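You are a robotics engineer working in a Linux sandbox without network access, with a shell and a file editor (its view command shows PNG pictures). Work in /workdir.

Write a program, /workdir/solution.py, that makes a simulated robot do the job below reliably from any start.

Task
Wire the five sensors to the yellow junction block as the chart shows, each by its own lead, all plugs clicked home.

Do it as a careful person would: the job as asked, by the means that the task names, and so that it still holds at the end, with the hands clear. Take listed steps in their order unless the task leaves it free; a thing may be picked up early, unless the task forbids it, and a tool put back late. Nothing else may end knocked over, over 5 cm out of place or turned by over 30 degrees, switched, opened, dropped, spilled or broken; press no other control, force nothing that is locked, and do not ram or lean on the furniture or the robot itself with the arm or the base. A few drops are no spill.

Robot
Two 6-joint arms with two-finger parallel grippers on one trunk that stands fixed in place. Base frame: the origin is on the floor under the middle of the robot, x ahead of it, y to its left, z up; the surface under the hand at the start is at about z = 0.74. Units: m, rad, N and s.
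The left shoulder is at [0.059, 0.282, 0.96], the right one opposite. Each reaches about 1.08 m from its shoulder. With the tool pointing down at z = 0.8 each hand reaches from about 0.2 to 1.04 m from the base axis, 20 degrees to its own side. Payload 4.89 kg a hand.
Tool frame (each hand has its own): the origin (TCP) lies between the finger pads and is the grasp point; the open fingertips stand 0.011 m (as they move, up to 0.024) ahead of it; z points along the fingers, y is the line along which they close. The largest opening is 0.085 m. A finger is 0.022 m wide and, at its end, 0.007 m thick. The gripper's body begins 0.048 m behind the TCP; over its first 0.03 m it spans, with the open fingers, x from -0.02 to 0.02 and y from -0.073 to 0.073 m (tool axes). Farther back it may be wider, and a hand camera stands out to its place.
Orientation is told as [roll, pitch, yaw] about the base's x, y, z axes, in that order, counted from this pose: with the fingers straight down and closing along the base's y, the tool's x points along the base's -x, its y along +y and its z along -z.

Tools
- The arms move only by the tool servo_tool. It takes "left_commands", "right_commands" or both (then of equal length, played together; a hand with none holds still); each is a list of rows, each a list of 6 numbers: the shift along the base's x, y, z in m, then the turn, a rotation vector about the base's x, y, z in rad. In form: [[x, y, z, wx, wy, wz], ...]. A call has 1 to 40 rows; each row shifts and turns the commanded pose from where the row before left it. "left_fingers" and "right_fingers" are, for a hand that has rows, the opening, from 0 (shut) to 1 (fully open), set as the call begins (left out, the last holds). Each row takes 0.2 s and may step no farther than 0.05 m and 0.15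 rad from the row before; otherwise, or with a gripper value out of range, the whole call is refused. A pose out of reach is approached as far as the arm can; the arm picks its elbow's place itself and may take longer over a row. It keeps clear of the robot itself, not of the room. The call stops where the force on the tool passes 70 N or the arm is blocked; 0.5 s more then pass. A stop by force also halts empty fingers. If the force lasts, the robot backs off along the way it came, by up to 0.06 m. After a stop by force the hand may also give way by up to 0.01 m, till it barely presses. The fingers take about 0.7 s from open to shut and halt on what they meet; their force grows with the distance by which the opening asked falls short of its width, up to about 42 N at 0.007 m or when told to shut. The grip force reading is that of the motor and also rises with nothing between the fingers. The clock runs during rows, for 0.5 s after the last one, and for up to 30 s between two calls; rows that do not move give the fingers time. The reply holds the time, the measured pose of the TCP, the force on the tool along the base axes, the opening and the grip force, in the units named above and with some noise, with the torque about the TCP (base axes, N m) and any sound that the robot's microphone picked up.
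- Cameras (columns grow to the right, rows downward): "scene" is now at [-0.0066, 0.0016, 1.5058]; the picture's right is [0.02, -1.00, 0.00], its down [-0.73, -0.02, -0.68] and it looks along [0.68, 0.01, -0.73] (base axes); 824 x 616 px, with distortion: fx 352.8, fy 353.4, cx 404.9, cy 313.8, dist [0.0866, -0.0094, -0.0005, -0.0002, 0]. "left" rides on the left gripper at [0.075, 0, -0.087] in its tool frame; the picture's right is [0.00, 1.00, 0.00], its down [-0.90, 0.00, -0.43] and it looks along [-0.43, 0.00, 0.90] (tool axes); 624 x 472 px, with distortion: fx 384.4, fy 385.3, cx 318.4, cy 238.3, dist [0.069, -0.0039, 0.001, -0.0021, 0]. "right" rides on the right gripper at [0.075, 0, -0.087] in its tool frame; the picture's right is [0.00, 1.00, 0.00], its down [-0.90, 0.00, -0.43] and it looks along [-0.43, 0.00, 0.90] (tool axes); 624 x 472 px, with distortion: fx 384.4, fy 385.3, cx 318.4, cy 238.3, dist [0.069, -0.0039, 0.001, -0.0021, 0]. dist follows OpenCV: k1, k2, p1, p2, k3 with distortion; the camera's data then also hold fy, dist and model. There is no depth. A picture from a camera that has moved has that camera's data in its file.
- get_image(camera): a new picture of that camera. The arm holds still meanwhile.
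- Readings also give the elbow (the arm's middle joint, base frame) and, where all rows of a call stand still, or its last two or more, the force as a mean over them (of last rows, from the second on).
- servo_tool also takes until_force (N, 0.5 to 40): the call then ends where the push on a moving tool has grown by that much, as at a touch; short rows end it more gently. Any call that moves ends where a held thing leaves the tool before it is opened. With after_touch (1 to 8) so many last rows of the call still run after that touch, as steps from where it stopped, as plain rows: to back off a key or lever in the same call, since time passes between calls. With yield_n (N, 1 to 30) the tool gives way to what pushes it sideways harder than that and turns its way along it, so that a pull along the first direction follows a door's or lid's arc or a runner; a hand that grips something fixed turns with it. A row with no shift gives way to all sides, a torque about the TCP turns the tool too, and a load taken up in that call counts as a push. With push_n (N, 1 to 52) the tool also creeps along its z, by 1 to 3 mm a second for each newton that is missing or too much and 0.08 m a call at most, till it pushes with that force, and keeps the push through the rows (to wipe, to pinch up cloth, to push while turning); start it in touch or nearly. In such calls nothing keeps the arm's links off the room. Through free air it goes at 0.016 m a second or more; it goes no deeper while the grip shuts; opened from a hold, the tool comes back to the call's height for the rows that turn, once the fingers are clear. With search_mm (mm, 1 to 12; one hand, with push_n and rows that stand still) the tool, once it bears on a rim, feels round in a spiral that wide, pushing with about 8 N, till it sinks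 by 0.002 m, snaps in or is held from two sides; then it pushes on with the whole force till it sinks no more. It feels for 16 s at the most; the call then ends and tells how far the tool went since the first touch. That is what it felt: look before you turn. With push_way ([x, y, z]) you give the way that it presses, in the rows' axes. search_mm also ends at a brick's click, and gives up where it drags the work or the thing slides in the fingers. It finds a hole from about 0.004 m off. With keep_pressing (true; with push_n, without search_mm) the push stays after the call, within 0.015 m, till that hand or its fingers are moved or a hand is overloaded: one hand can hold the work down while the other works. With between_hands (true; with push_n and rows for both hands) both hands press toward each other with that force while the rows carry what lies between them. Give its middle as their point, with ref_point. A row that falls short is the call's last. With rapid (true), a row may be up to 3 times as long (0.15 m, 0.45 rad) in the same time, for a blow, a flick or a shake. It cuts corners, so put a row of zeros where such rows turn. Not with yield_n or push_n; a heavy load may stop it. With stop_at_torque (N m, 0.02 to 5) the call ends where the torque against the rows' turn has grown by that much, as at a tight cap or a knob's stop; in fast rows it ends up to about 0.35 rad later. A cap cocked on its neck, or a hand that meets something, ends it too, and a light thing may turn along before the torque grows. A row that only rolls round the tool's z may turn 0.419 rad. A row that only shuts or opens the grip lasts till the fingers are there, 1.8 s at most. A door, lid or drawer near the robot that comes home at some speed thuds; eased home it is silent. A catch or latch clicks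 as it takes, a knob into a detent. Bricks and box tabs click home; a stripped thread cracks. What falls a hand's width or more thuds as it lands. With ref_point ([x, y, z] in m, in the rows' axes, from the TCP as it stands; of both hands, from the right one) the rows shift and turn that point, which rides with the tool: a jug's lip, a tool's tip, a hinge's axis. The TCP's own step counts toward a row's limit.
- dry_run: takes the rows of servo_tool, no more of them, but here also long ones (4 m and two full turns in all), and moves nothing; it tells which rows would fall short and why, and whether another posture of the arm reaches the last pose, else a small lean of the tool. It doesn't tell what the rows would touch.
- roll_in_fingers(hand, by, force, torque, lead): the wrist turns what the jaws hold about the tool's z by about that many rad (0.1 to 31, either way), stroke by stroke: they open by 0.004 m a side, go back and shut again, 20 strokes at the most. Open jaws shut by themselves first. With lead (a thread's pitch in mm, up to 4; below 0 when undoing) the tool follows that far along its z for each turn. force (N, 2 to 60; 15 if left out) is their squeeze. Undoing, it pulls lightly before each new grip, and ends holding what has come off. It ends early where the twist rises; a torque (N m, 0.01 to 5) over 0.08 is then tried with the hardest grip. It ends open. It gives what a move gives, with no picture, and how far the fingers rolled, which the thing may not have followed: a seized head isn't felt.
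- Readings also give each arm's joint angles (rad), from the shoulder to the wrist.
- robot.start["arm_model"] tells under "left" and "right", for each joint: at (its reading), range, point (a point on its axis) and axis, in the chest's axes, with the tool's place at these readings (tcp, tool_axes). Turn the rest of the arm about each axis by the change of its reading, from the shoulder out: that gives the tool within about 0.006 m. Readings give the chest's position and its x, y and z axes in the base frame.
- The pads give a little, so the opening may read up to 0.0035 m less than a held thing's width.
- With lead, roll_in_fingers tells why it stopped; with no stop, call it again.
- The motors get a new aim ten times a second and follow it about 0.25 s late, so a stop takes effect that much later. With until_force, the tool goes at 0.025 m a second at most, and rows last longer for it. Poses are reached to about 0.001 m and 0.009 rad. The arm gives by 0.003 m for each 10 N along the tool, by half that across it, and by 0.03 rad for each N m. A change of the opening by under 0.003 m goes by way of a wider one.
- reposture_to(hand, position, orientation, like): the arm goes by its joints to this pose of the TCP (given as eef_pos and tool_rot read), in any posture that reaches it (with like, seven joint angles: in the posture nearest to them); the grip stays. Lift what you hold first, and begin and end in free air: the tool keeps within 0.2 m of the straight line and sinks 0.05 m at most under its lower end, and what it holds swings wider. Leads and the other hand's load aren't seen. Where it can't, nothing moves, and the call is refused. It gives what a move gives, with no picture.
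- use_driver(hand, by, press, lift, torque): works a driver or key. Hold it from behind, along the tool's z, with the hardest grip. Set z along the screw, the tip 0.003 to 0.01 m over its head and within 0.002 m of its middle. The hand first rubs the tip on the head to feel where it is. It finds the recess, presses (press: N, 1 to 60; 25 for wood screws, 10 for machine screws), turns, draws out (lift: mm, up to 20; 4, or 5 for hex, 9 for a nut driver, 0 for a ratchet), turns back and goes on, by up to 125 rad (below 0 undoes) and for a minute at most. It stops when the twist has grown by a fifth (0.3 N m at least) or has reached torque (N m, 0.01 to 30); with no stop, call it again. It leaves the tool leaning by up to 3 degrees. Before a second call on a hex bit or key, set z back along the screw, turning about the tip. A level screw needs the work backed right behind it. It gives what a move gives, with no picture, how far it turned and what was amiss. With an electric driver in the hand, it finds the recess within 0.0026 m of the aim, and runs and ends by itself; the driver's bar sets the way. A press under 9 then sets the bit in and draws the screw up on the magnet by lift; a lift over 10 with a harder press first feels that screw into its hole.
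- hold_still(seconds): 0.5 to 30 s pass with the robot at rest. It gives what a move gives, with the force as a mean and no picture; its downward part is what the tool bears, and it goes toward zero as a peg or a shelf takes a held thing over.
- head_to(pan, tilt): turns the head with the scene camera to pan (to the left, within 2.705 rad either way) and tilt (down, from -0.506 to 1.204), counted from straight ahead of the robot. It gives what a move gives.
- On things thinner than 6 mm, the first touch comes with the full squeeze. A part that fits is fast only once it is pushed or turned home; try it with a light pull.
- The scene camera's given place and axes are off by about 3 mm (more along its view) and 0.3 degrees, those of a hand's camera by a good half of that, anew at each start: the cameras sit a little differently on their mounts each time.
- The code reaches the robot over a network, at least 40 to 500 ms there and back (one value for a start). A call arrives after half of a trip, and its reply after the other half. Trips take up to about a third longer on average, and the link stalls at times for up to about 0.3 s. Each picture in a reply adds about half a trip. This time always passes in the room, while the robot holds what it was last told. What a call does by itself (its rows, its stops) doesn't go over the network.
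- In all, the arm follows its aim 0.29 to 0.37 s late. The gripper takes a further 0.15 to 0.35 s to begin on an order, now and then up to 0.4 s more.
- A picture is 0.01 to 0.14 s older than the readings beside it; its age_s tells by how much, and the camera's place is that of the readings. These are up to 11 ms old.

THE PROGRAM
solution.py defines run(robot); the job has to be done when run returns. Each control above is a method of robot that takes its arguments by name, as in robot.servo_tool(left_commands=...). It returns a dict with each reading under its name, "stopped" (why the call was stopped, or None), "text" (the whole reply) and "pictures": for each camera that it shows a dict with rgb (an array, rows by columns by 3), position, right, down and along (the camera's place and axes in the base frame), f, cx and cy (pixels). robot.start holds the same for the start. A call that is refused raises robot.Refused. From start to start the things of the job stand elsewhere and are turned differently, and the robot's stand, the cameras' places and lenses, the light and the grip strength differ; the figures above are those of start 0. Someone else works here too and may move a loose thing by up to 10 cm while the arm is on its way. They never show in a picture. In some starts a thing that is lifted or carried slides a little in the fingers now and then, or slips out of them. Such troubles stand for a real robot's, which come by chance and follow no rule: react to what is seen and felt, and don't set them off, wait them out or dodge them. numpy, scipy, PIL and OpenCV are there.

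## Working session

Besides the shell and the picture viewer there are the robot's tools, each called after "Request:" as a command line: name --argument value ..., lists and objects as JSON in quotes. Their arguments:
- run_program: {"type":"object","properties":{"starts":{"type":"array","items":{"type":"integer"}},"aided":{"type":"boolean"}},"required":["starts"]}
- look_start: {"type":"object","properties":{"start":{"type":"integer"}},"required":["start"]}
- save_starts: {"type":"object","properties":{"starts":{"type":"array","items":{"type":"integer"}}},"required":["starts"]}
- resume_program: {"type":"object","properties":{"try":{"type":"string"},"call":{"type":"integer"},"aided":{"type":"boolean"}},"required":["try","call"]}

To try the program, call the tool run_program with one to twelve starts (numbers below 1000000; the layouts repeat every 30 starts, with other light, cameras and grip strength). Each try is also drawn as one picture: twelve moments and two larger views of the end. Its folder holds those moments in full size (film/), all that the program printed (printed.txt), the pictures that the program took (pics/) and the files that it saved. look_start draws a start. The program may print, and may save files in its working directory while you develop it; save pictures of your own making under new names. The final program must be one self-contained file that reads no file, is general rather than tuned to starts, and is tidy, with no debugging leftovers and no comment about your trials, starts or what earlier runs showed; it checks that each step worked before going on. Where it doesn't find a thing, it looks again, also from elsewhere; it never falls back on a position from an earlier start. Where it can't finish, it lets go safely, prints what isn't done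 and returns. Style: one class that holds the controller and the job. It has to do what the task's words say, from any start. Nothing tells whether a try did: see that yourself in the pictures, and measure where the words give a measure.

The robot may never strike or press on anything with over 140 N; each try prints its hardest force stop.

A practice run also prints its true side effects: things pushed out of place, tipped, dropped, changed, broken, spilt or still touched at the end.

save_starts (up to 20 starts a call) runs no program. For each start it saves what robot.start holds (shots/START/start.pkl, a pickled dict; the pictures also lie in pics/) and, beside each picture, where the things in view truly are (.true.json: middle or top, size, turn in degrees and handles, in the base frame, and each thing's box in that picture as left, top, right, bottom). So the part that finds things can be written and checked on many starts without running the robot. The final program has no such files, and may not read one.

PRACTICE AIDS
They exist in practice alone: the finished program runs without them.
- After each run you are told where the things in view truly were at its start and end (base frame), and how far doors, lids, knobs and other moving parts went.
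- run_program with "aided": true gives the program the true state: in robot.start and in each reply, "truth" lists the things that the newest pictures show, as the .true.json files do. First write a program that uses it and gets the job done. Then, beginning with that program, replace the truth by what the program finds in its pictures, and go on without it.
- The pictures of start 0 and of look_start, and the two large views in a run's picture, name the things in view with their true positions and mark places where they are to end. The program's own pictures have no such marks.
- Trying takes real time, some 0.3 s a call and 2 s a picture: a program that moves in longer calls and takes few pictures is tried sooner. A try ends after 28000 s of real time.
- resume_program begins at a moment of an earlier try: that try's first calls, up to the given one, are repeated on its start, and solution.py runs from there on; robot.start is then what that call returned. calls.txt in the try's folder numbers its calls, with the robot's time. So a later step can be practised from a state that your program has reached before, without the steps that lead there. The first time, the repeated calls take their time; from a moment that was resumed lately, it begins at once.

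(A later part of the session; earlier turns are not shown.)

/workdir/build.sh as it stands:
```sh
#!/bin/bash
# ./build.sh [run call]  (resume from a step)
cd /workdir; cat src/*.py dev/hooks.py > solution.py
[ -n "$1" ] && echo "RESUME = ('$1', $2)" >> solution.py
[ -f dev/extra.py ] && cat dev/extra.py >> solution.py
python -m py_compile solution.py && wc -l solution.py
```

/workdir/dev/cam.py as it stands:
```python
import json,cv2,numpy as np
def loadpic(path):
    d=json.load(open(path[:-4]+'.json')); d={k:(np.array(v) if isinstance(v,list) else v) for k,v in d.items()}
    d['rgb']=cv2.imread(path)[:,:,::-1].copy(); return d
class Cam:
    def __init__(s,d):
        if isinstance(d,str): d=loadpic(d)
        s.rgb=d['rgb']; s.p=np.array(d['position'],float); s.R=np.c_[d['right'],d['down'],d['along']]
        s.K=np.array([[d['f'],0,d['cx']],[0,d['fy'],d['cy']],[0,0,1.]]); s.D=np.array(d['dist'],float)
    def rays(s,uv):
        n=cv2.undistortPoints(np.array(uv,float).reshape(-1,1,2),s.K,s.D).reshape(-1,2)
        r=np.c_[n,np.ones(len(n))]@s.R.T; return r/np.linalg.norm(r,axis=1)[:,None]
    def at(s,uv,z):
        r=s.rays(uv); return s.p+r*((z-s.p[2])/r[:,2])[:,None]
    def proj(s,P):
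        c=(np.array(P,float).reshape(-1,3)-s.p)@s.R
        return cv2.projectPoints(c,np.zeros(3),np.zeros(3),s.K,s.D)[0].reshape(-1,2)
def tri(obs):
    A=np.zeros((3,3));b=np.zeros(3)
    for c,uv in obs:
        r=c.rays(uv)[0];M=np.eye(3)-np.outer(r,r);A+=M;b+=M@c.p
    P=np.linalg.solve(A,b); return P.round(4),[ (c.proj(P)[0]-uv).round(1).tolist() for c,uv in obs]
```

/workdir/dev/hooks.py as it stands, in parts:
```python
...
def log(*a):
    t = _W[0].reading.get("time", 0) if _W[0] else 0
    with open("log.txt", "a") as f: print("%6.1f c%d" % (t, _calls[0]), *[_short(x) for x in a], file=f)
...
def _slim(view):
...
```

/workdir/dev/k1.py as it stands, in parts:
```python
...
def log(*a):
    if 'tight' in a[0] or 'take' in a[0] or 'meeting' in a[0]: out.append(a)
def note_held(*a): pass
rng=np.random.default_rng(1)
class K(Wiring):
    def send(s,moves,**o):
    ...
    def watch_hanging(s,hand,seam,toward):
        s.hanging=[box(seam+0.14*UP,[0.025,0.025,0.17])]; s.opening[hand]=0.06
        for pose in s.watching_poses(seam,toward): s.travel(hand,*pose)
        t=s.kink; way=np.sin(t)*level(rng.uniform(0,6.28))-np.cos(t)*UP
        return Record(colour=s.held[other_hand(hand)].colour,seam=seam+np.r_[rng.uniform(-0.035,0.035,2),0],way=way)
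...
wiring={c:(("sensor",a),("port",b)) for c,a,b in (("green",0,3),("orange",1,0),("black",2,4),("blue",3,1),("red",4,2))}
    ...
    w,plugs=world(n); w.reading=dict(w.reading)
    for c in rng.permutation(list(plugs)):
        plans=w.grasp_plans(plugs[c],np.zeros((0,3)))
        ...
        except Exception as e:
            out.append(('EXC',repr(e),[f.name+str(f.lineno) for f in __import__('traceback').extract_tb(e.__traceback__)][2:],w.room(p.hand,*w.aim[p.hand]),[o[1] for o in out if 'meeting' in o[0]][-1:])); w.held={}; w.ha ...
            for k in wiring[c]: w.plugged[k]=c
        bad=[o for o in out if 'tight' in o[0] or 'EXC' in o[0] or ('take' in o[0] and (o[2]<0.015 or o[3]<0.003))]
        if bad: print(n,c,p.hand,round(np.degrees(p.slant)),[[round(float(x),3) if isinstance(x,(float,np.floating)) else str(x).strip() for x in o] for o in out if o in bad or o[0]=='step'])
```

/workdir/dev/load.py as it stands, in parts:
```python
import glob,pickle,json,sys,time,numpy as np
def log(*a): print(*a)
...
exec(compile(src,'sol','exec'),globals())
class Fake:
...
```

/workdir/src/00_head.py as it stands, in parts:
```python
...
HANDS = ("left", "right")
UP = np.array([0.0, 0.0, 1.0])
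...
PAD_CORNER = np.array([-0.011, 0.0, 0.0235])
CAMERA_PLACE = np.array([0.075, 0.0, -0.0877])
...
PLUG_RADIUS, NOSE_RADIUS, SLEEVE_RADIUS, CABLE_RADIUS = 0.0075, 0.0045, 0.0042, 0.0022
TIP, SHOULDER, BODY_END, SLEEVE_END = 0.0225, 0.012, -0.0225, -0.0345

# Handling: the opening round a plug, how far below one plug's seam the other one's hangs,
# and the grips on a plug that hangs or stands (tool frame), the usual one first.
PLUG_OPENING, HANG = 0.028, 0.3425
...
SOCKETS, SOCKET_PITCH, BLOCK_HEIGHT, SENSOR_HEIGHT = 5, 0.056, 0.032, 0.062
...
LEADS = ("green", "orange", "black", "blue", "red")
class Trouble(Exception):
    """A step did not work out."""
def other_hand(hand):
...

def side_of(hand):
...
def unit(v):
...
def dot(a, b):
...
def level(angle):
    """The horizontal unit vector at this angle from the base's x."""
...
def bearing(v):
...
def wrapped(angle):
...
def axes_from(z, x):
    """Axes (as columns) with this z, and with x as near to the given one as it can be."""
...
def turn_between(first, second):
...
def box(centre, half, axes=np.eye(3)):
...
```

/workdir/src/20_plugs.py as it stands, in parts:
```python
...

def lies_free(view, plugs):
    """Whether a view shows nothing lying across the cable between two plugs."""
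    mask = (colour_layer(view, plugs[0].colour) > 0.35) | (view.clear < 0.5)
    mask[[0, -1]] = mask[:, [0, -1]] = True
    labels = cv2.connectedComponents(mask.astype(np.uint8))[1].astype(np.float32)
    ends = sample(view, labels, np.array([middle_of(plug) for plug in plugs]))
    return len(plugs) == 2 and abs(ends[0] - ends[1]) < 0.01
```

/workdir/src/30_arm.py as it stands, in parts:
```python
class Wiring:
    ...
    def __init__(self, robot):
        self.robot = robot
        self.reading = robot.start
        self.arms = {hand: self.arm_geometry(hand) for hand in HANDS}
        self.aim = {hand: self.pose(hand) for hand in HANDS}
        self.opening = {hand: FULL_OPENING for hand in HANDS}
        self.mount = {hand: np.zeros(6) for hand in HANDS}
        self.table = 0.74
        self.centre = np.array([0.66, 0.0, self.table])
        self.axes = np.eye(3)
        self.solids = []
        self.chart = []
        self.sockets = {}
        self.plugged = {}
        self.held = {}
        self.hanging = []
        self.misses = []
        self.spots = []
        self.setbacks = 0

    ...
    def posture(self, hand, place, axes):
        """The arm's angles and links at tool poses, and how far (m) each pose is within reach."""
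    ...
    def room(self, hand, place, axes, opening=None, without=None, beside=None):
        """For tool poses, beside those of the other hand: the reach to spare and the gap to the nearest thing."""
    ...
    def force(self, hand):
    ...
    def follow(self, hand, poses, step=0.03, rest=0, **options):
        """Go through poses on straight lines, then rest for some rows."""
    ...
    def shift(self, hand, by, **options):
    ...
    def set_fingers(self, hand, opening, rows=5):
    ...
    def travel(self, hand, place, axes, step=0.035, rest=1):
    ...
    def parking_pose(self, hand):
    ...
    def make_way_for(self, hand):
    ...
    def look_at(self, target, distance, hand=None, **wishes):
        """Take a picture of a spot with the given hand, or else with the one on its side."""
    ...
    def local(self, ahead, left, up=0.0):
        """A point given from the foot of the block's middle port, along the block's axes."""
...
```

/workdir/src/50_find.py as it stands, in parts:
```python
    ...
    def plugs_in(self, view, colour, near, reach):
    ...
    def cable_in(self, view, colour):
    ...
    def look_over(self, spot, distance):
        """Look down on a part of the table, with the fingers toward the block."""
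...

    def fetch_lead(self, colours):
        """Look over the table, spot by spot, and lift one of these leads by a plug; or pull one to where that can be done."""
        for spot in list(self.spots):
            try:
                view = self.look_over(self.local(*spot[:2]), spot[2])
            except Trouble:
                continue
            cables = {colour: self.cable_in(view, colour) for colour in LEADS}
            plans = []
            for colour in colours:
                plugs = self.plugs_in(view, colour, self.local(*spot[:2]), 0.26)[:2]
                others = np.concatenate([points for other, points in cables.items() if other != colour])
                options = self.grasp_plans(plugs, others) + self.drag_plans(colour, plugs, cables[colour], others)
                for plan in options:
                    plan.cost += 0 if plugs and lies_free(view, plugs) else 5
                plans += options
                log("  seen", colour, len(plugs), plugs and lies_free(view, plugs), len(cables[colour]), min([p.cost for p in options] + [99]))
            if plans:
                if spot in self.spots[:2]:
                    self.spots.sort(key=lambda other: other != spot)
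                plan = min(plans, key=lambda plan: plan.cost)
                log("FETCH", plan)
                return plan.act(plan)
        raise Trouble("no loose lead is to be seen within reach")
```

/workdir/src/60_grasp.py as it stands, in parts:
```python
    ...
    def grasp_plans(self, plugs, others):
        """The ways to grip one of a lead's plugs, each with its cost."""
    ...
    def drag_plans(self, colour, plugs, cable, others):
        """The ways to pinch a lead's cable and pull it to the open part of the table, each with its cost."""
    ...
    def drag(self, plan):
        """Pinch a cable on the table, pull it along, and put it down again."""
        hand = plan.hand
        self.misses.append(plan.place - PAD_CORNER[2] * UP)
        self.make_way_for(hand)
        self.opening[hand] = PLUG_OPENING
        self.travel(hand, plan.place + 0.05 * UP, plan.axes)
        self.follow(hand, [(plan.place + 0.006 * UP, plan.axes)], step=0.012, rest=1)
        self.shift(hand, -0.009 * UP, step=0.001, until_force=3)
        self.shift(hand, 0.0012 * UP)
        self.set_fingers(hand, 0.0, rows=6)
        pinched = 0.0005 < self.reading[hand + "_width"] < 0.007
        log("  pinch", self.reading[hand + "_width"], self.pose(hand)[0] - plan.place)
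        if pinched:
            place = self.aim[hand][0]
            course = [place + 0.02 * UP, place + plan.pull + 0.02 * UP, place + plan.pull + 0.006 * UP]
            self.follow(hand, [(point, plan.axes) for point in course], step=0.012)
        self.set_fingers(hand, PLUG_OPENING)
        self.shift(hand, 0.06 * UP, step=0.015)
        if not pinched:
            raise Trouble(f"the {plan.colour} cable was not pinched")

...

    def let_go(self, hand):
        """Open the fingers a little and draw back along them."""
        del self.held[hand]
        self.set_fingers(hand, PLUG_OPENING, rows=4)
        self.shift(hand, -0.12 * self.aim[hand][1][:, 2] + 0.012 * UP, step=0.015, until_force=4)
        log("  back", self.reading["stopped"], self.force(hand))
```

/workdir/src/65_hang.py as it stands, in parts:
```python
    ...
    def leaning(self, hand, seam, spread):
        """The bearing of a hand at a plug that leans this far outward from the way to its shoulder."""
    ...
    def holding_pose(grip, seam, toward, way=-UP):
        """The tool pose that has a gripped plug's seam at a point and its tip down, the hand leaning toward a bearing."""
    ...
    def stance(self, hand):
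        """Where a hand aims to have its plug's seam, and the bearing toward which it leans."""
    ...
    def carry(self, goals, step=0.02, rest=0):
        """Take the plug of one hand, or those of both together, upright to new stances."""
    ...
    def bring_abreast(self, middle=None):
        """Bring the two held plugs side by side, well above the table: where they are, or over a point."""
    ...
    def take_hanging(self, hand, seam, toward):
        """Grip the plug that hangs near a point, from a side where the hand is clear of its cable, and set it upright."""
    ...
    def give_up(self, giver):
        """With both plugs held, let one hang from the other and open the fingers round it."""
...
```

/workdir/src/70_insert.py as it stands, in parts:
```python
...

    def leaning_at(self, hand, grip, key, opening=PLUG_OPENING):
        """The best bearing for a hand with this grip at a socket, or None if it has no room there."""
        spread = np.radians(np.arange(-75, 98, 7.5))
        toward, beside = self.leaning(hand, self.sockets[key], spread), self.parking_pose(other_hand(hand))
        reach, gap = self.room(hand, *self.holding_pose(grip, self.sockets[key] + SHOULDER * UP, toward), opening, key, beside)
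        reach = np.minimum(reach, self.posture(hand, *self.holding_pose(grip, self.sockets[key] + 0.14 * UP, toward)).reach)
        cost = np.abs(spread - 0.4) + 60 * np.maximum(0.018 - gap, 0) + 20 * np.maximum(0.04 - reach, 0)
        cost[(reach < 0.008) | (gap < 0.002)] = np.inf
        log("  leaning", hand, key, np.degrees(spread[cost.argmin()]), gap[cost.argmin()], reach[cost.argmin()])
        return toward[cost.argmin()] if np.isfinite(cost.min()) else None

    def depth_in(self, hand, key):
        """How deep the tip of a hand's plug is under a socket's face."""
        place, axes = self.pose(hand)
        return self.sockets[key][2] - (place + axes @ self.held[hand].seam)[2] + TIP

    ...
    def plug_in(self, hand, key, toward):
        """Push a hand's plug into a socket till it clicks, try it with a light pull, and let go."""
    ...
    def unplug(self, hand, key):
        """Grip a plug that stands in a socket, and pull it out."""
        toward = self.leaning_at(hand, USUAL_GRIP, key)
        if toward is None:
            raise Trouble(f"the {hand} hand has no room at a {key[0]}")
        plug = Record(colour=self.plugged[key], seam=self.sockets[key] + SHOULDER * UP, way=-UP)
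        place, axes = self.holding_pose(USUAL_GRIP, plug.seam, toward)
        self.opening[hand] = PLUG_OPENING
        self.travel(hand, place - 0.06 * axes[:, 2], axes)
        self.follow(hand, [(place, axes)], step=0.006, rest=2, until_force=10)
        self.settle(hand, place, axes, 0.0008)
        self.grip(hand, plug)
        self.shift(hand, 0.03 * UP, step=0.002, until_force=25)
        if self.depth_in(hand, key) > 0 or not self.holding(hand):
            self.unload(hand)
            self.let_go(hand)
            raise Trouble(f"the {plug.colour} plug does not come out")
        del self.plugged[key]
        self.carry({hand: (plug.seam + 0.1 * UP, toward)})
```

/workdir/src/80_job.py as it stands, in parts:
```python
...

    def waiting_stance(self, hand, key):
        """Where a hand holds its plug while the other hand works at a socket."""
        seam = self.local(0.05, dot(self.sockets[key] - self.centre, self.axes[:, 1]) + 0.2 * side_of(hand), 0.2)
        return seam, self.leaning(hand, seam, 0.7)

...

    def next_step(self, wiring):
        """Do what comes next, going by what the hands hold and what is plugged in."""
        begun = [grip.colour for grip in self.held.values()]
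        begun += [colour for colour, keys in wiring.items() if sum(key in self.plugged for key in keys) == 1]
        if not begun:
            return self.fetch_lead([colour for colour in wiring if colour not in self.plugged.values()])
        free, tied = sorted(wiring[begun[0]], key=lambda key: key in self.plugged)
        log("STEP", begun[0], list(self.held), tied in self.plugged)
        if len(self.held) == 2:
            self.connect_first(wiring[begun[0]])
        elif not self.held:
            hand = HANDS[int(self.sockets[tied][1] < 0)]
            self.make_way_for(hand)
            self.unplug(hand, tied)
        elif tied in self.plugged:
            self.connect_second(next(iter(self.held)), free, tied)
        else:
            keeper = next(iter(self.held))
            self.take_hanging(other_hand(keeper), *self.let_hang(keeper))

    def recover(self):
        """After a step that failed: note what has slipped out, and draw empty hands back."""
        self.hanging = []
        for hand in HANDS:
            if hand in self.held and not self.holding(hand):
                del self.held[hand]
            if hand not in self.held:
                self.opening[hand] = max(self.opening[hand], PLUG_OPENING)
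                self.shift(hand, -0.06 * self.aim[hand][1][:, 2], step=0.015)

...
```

```bash
cd /workdir; cp -r src old/src_H2; python - <<'E'
import re
def sub(f,a,b,n=1):
    s=open(f).read(); assert s.count(a)>=1,(f,a); open(f,'w').write(s.replace(a,b) if n==0 else s.replace(a,b,n))
for f in ('src/30_arm.py','src/65_hang.py','src/80_job.py','dev/k1.py'):
    s=open(f).read(); s=s.replace('self.hanging','self.cables').replace('s.hanging=','s.cables=').replace('w.hanging=','w.cables='); open(f,'w').write(s)
sub('src/00_head.py','''TIP, SHOULDER, BODY_END, SLEEVE_END = 0.0225, 0.012, -0.0225, -0.0345
''','''TIP, SHOULDER, BODY_END, SLEEVE_END = 0.0225, 0.012, -0.0225, -0.0345
CABLE_LENGTH = 0.39
''')
sub('src/30_arm.py','''        self.plugged = {}
''','''        self.plugged = {}
        self.proud = {}
''')
# fetch order
s=open('src/50_find.py').read()
i=s.index('    def fetch_lead')
s=s[:i]+'''    def plans_in(self, view, spot, ranks):
        """The ways to get at the leads that a view shows; a lead takes the rank of any that it crosses."""
        cables, plans = {colour: self.cable_in(view, colour) for colour in LEADS}, []
        for colour in ranks:
            plugs = self.plugs_in(view, colour, spot, 0.26)[:2]
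            others = np.concatenate([points for other, points in cables.items() if other != colour])
            rank = min(ranks[other] for other in ranks if other == colour or crossing(cables[colour], cables[other]))
            free = lies_free(view, plugs)
            options = self.grasp_plans(plugs, others) + self.drag_plans(colour, plugs, cables[colour], others)
            for plan in options:
                plan.rank = rank - min(ranks.values())
                plan.cost += 3.5 * plan.rank + 5 * (not free)
            plans += options
            log("  seen", colour, len(plugs), free, len(cables[colour]), min([p.cost for p in options] + [99]), rank)
        return plans

    def fetch_lead(self, ranks):
        """Look over the table, spot by spot, and lift a lead of low rank by a plug; or pull it to where that can be done."""
        plans = []
        for count, spot in enumerate(self.spots):
            try:
                plans += self.plans_in(self.look_over(self.local(*spot[:2]), spot[2]), self.local(*spot[:2]), ranks)
            except Trouble:
                continue
            best = min(plans, key=lambda plan: plan.cost, default=None)
            if best and (count or not best.rank):
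                if count == 1:
                    self.spots[:2] = self.spots[1::-1]
                log("FETCH", best)
                return best.act(best)
        raise Trouble("no loose lead is to be seen within reach")
'''
open('src/50_find.py','w').write(s)
sub('src/20_plugs.py','''def lies_free(view, plugs):
    """Whether a view shows nothing lying across the cable between two plugs."""
''','''def crossing(points, others):
    return min(len(points), len(others)) > 150 and cKDTree(points).query(others)[0].min() < 0.004


def lies_free(view, plugs):
    """Whether a view shows both plugs of a lead, and nothing lying across the cable between them."""
    if len(plugs) < 2:
        return False
''')
sub('src/20_plugs.py','return len(plugs) == 2 and abs(ends[0] - ends[1]) < 0.01','return abs(ends[0] - ends[1]) < 0.01')
# let go
s=open('src/60_grasp.py').read()
i=s.index('    def let_go')
s=s[:i]+'''    def let_go(self, hand):
        del self.held[hand]
        self.set_fingers(hand, PLUG_OPENING, rows=4)
        self.draw_clear(hand)

    def beyond_cables(self, points):
        """Which points are farther off than the cable of any connected lead reaches."""
        beyond = np.ones(len(points), bool)
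        for colour in LEADS:
            ends = [self.sockets[key] + (SHOULDER - SLEEVE_END) * UP for key in self.plugged if self.plugged[key] == colour]
            if len(ends) == 2:
                beyond &= sum(np.linalg.norm(points - end, axis=1) for end in ends) > CABLE_LENGTH + 0.04
        return beyond

    def draw_off(self, hand, way, least):
        """Move a hand one way till it is beyond all cables; tell whether it got there without a tug."""
        place, axes = self.aim[hand]
        places = place + np.arange(least, 0.36, 0.01)[:, None] * way
        reach, gap = self.room(hand, places, np.array([axes] * len(places)))
        far = self.beyond_cables(places + axes @ PAD_CORNER) & self.beyond_cables(places + axes @ CAMERA_PLACE)
        last = np.r_[far[:-1] | (reach[1:] < np.minimum(reach[0], 0.005)) | (gap[1:] < np.minimum(gap[0], 0.005)), True].argmax()
        done = self.follow(hand, [(places[last], axes)], step=0.015, until_force=4)
        log("  back", None if done else "tug", np.linalg.norm(self.aim[hand][0] - place), far[last], self.force(hand), self.reading[hand + "_wrist_torque"])
        return done

    def draw_clear(self, hand):
        """Draw an empty hand back along its fingers. If a cable tugs at it, turn it so that the cable can slide off:
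        level, with the camera hanging down, or upright, with the fingers hanging down."""
        way, start = unit(0.1 * UP - self.aim[hand][1][:, 2]), self.aim[hand][0]
        if self.draw_off(hand, way, 0.12):
            return
        for slant, pivot in ((1.45, CAMERA_PLACE), (0.2, PAD_CORNER)) * 2:
            self.shift(hand, -way * np.clip(dot(self.aim[hand][0] - start, way), 0, 0.03), step=0.015)
            place, axes = self.aim[hand]
            upright = axes_from(-UP, np.cross(axes[:, 1], -UP))
            turns = np.linspace(1, 0, 8)[:, None] * turn_between(axes, upright @ Rotation.from_rotvec([0, -slant, 0]).as_matrix())
            turned = Rotation.from_rotvec(turns).as_matrix() @ axes
            places = place + axes @ pivot - turned @ pivot
            reach, gap = self.room(hand, places, turned)
            first = np.r_[(reach[:-1] > 0.01) & (gap[:-1] > 0.005), True].argmax()
            self.follow(hand, list(zip(places[first:], turned[first:]))[::-1], until_force=4)
            way, start = UP, self.aim[hand][0]
            if self.draw_off(hand, way, 0.04):
                return
'''
open('src/60_grasp.py','w').write(s)
# leaning
s=open('src/70_insert.py').read()
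i=s.index('    def leaning_at'); j=s.index('    def depth_in')
s=s[:i]+'''    def leaning_at(self, hand, grip, key):
        """The best bearing for a hand with this grip at a socket, or None if it has no room there.

        It leans outward at a sensor and forward at a port, which keeps its camera out of the cables.
        """
        spread = np.radians(np.arange(-75, 113, 7.5))
        toward, beside = self.leaning(hand, self.sockets[key], spread), self.parking_pose(other_hand(hand))
        reach, gap = self.room(hand, *self.holding_pose(grip, self.sockets[key] + SHOULDER * UP, toward), PLUG_OPENING, key, beside)
        reach = np.minimum(reach, self.posture(hand, *self.holding_pose(grip, self.sockets[key] + 0.15 * UP, toward)).reach)
        wanted = bearing(-self.axes[:, 0]) - side_of(hand) * (1.5 if key[0] == "sensor" else 0.6)
        cost = np.abs(wrapped(toward - wanted)) + 60 * np.maximum(0.014 - gap, 0) + 20 * np.maximum(0.03 - reach, 0)
        cost[(reach < 0.008) | (gap < 0.002)] = np.inf
        log("  leaning", hand, key, np.degrees(wrapped(toward - wanted)[cost.argmin()]).round(), gap[cost.argmin()], reach[cost.argmin()])
        return toward[cost.argmin()] if np.isfinite(cost.min()) else None

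'''+s[j:]
s=s.replace('''        plug = Record(colour=self.plugged[key], seam=self.sockets[key] + SHOULDER * UP, way=-UP)''','''        plug = Record(colour=self.plugged[key], seam=self.sockets[key] + (SHOULDER + self.proud.pop(key, 0)) * UP, way=-UP)''')
open('src/70_insert.py','w').write(s)
s=open('src/80_job.py').read()
i=s.index('    def waiting_stance'); j=s.index('    def next_step')
s=s[:i]+'''    def waiting_stance(self, hand, key, toward):
        """Where a hand holds its plug while the other hand, leaning toward a bearing, works at a socket."""
        aside = np.clip(side_of(hand) * wrapped(bearing(-self.axes[:, 0]) - toward) + 1.9, 0.45, 1.3)
        seam = np.r_[self.sockets[key][:2], self.table + 0.21] + 0.22 * level(bearing(-self.axes[:, 0]) - side_of(hand) * aside)
        return seam, self.leaning(hand, seam, 0.7)

    def outer_hand(self, key, partner):
        """The hand on a socket's side of its row; for the middle one, that on the side with fewer cables."""
        taken = sum(k - SOCKETS // 2 for kind, k in self.plugged if kind == key[0])
        return HANDS[LEFT_IS_HIGH != (4 * (key[1] - SOCKETS // 2) - 0.5 * (partner[1] - SOCKETS // 2) - taken > 0)]

    def connect_first(self, sensor, port):
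        """With both plugs of a lead held, plug the one for the sensor in; a bad grip is first made anew."""
        hand = self.outer_hand(sensor, port)
        other = other_hand(hand)
        bearings = {hand: self.leaning_at(hand, self.held[hand], sensor), other: self.leaning_at(other, self.held[other], port)}
        for giver, toward in bearings.items():
            if not self.held[giver].sound or toward is None:
                return self.take_hanging(giver, *self.give_up(giver))
        if np.linalg.norm(self.stance(hand)[0] - self.sockets[sensor]) > 0.1:
            self.bring_abreast()
            self.carry({hand: (self.sockets[sensor] + 0.16 * UP, bearings[hand]), other: self.waiting_stance(other, sensor, bearings[hand])}, step=0.025)
        self.plug_in(hand, sensor, bearings[hand])

    def connect_second(self, hand, key, tied):
        """Plug the held plug of a lead in, whose other plug stands in a socket."""
        toward = self.leaning_at(hand, self.held[hand], key)
        if toward is None or not self.held[hand].sound:
            return self.unplug(other_hand(hand), tied)
        self.make_way_for(hand)
        if not self.held[hand].failures:
            seam = self.sockets[tied] + 0.25 * unit((self.sockets[key] - self.sockets[tied]) * [1, 1, 0]) + 0.21 * UP
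            self.carry({hand: (seam, toward)})
            self.carry({hand: (self.sockets[key] + 0.17 * UP, toward)})
        self.plug_in(hand, key, toward)

    def inspect(self):
        """Look at all plugs that should be home."""
        self.cables = [box(self.local(0.07, 0, 0.095), [0.12, 0.16, 0.095], self.axes)]
        views = []
        for hand in sorted(HANDS, key=lambda hand: np.linalg.norm(self.aim[hand][0] - self.centre))[:1]:
            for aside in (0.45, 0, -0.45):
                along = level(bearing(self.axes[:, 0]) + aside)
                views.append(self.look_at(self.local(0.06, 0, 0.06), 0.3, hand, along=1.2 * along - UP, downward=bearing(along), raised=0.05))
        self.cables = []
        note_seats(self, views)

'''+s[j:]
s=s.replace('''            return self.fetch_lead([colour for colour in wiring if colour not in self.plugged.values()])''','''            return self.fetch_lead({colour: abs(sensor[1] - SOCKETS // 2) for colour, (sensor, _) in wiring.items() if sensor not in self.plugged})''')
s=s.replace('self.connect_first(wiring[begun[0]])','self.connect_first(*wiring[begun[0]])')
s=s.replace('''            self.connect_second(next(iter(self.held)), free, tied)
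''','''            self.connect_second(next(iter(self.held)), free, tied)
            if not self.held:
                self.inspect()
''')
s=s.replace('''                self.shift(hand, -0.06 * self.aim[hand][1][:, 2], step=0.015)''','''                self.draw_clear(hand)''')
open('src/80_job.py','w').write(s)
sub('src/70_insert.py','''        self.opening[hand] = PLUG_OPENING
        self.travel(hand, place - 0.06 * axes[:, 2], axes)
''','''        if other_hand(hand) in self.held:
            self.carry({other_hand(hand): self.waiting_stance(other_hand(hand), key, toward)})
        else:
            self.make_way_for(hand)
        self.opening[hand] = PLUG_OPENING
        self.travel(hand, place - 0.12 * axes[:, 2], axes)
''')
sub('src/80_job.py','''            self.make_way_for(hand)
            self.unplug(hand, tied)''','''            self.unplug(hand, tied)''')
E
cat src/15_rings.py | head -20
cat >> dev/hooks.py <<'E'
_seats = []
def note_seats(w, views):
    T = [t for t in (_T[0] or []) if t["name"].endswith("plug")]
    _seats.append(dict(views=[_slim(v) for v in views], plugged=dict(w.plugged), sockets=w.sockets, truth=T, call=_calls[0]))
    pickle.dump(_seats, open("seats.pkl", "wb"))
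E
```

```text
def ring_scores(view, points, step):
    """How well each point of a sheet matches the middle of a socket's light ring."""
    count = round(0.0125 / step)
    radius = step * np.hypot(*np.mgrid[-count:count + 1, -count:count + 1])
    pattern = np.clip((RING_RADIUS - radius) / 0.0006 + 0.5, 0, 1) - 0.6 * np.clip((HOLE_RADIUS - radius) / 0.0006 + 0.5, 0, 1)
    drawn = np.minimum(sample(view, np.ascontiguousarray(view.image[..., 2]), points), 1.0)
    drawn = cv2.copyMakeBorder(drawn, count, count, count, count, cv2.BORDER_REPLICATE)
    scores = cv2.matchTemplate(drawn, pattern.astype(np.float32), cv2.TM_CCOEFF_NORMED)
    contrast = cv2.matchTemplate(drawn, (pattern - pattern.mean()).astype(np.float32), cv2.TM_CCORR) / pattern.var() / pattern.size
    return scores * np.clip(contrast / 0.15, 0, 1)


def find_row(views, centre, axes, reach):
    """The middle and the bearing of the row of sockets near a point, and how well it matches."""
    step = 0.001
    points = sheet(centre, axes[:, 0], axes[:, 1], reach, reach + 2.5 * SOCKET_PITCH, step)
    scores = np.mean([cv2.dilate(np.maximum(ring_scores(v, points, step), 0), np.ones((5, 5))) for v in views], 0)
    scores = cv2.GaussianBlur(scores, (0, 0), 1.5)
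    best = (0.0, centre, 0.0)
    for turn in np.radians(np.arange(-15, 15.1, 0.5)):
```

```bash
cd /workdir; sed -n 20,46p src/15_rings.py; cat dev/t5.py | head -30
```

```text
    for turn in np.radians(np.arange(-15, 15.1, 0.5)):
        pitch = SOCKET_PITCH / step * np.array([-np.sin(turn), np.cos(turn)])
        total = sum(np.roll(scores, np.round(k * pitch).astype(int), (0, 1)) for k in range(-2, 3)) / SOCKETS
        peak = np.unravel_index(np.argmax(total), total.shape)
        if total[peak] > best[0]:
            best = (total[peak], points[peak], bearing(axes[:, 0]) + turn)
    return best


def ring_pixel(view, near, reach=0.005):
    """The pixel of the middle of the ring that lies near a point, or None."""
    step = 0.0002
    points = sheet(near, level(0), level(np.pi / 2), reach + 0.013, reach + 0.013, step)
    inner = slice(round(0.013 / step), -round(0.013 / step))
    scores = ring_scores(view, points, step)[inner, inner]
    weights = np.maximum(scores - 0.97 * scores.max(), 0)
    rim = near + RING_RADIUS * level(np.arange(8) * np.pi / 4)
    if scores.max() < 0.6 or sample(view, view.clear, rim).min() < 0.5:
        return None
    return project(view, np.tensordot(weights, points[inner, inner]) / weights.sum())


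def row_of_sockets(middle, turn):
    """The sockets of a row, from the robot's left to its right."""
    return middle + np.outer(np.arange(2, -3, -1) * SOCKET_PITCH, level(turn + np.pi / 2))


exec(open('/workdir/dev/load.py').read())
import cv2
from cam import Cam
def world(n):
    w=Wiring(Fake(n)); st=w.reading
    v=w.view_of("scene",st['pictures']['scene'])
    px=blobs(colour_layer(v,"yellow")>0.5,150)[0]; P=at_height(v,px,0.74+0.7*BLOCK_HEIGHT); m=P.mean(0)
    c=np.array([round((m[0]-0.016+0.008)/0.05)*0.05+0.016,round(m[1]/0.05)*0.05,0.74]); w.centre=c
    w.sockets={(k,i):c+[a,(2-i)*0.056,h] for k,a,h in (("port",0,0.032),("sensor",0.134,0.062)) for i in range(5)}
    foot=c+[0.134,0,0]
    w.solids=[box(w.local(-0.006,0,0.016),[0.026,0.147,0.016]),box(foot+UP*0.031,[0.018,0.138,0.031]),box(foot+[0.036,0,0.015],[0.018,0.152,0.015])]
    w.chart=[box(w.local(0.36,0,0.13),[0.06,0.32,0.14])]
    w.aim={h:w.parking_pose(h) for h in HANDS}
    T={}
    for cam in ('scene','left','right'):
        for t in json.load(open(f'/workdir/shots/{n}/pics/000_{cam}.true.json'))['things']: T[(t['name'],tuple(t['centre']))]=t
    plugs={}
    for t in T.values():
        if t['name'].endswith('plug'):
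            way=level(np.radians(t['yaw']+90)); cen=np.array(t['centre'])
            if way[1]*(cen[1]-c[1])>0: way=-way
            plugs.setdefault(t['name'][:-5],[]).append(Record(colour=t['name'][:-5],seam=np.r_[cen[:2],0.7475]+0.006*way,way=way,doubt=0.05))
    return w,plugs
if __name__=='__main__':
  out=[]
  def log(*a): out.append(a)
  for n in range(30):
    w,plugs=world(n); line=f"{n} {w.centre[:2].round(2)}"
    for c,ps in plugs.items():
        plans=w.grasp_plans(ps,np.zeros((0,3)))
```

```bash
cd /workdir; python - <<'E'
def sub(f,a,b):
    s=open(f).read(); assert a in s,(f,a); open(f,'w').write(s.replace(a,b,1))
sub('src/80_job.py','''HANDS[LEFT_IS_HIGH != (4 * (key[1] - SOCKETS // 2) - 0.5 * (partner[1] - SOCKETS // 2) - taken > 0)]''','''HANDS[4 * (key[1] - SOCKETS // 2) - 0.5 * (partner[1] - SOCKETS // 2) - taken > 0]''')
sub('src/80_job.py','''            if hand not in self.held:
''','''            if hand not in self.held and self.aim[hand][0][2] < self.table + 0.3:
''')
sub('dev/k1.py',"if 'tight' in a[0] or","if 'leaning' in a[0] or 'back' in a[0] or 'tight' in a[0] or")
sub('dev/k1.py',"def note_held(*a): pass","def note_held(*a): pass\ndef note_seats(*a): pass\nLE=[]")
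sub('dev/k1.py',"for c in rng.permutation(list(plugs)):","for c in (['black','blue','orange','red','green'] if sys.argv[3]=='best' else rng.permutation(list(plugs))):")
sub('dev/k1.py',"        bad=[o for o in out if","        LE+=[(o[1],o[2],o[3],o[4],o[5]) for o in out if 'leaning' in o[0]]\n        bad=[o for o in out if ('back' in o[0] and not o[3]) or")
sub('dev/k1.py',"if o in bad or o[0]=='step'","if any(o is b for b in bad) or o[0]=='step'")
open('dev/k1.py','a').write('''
import collections
D=collections.defaultdict(list)
for h,k,a,g,r in LE: D[(k,h)].append((a,g,r))
for k in sorted(D): v=np.array(D[k]); print(k,len(v),'off',np.percentile(v[:,0],[0,50,100]),'gap',v[:,1].min().round(4),'reach',v[:,2].min().round(3))
''')
E
./build.sh; time python dev/k1.py 0 30 best | cut -c1-260
```

```text
1566 solution.py
13 black NONE
17 black NONE
(('port', 0), 'right') 60 off [-36. -32. -28.] gap 0.0093 reach 0.102
(('port', 1), 'left') 61 off [-4.  0.  3.] gap 0.0109 reach 0.065
(('port', 2), 'left') 60 off [29.  31.5 36. ] gap 0.0098 reach 0.086
(('port', 3), 'right') 60 off [-36. -33.   4.] gap 0.0077 reach 0.053
(('port', 4), 'right') 57 off [-3.  0.  4.] gap 0.0109 reach 0.037
(('sensor', 0), 'left') 30 off [-3.  0.  3.] gap 0.0115 reach 0.034
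(('sensor', 1), 'left') 30 off [-4. -0.  5.] gap 0.011 reach 0.025
(('sensor', 2), 'left') 29 off [ -4.   1. 137.] gap -0.0541 reach -0.026
(('sensor', 3), 'right') 31 off [-135.    0.    4.] gap -0.0421 reach -0.015
(('sensor', 4), 'right') 30 off [-3. -0.  4.] gap 0.011 reach 0.05
real	6m20.596s
user	6m12.727s
sys	0m0.814s
```

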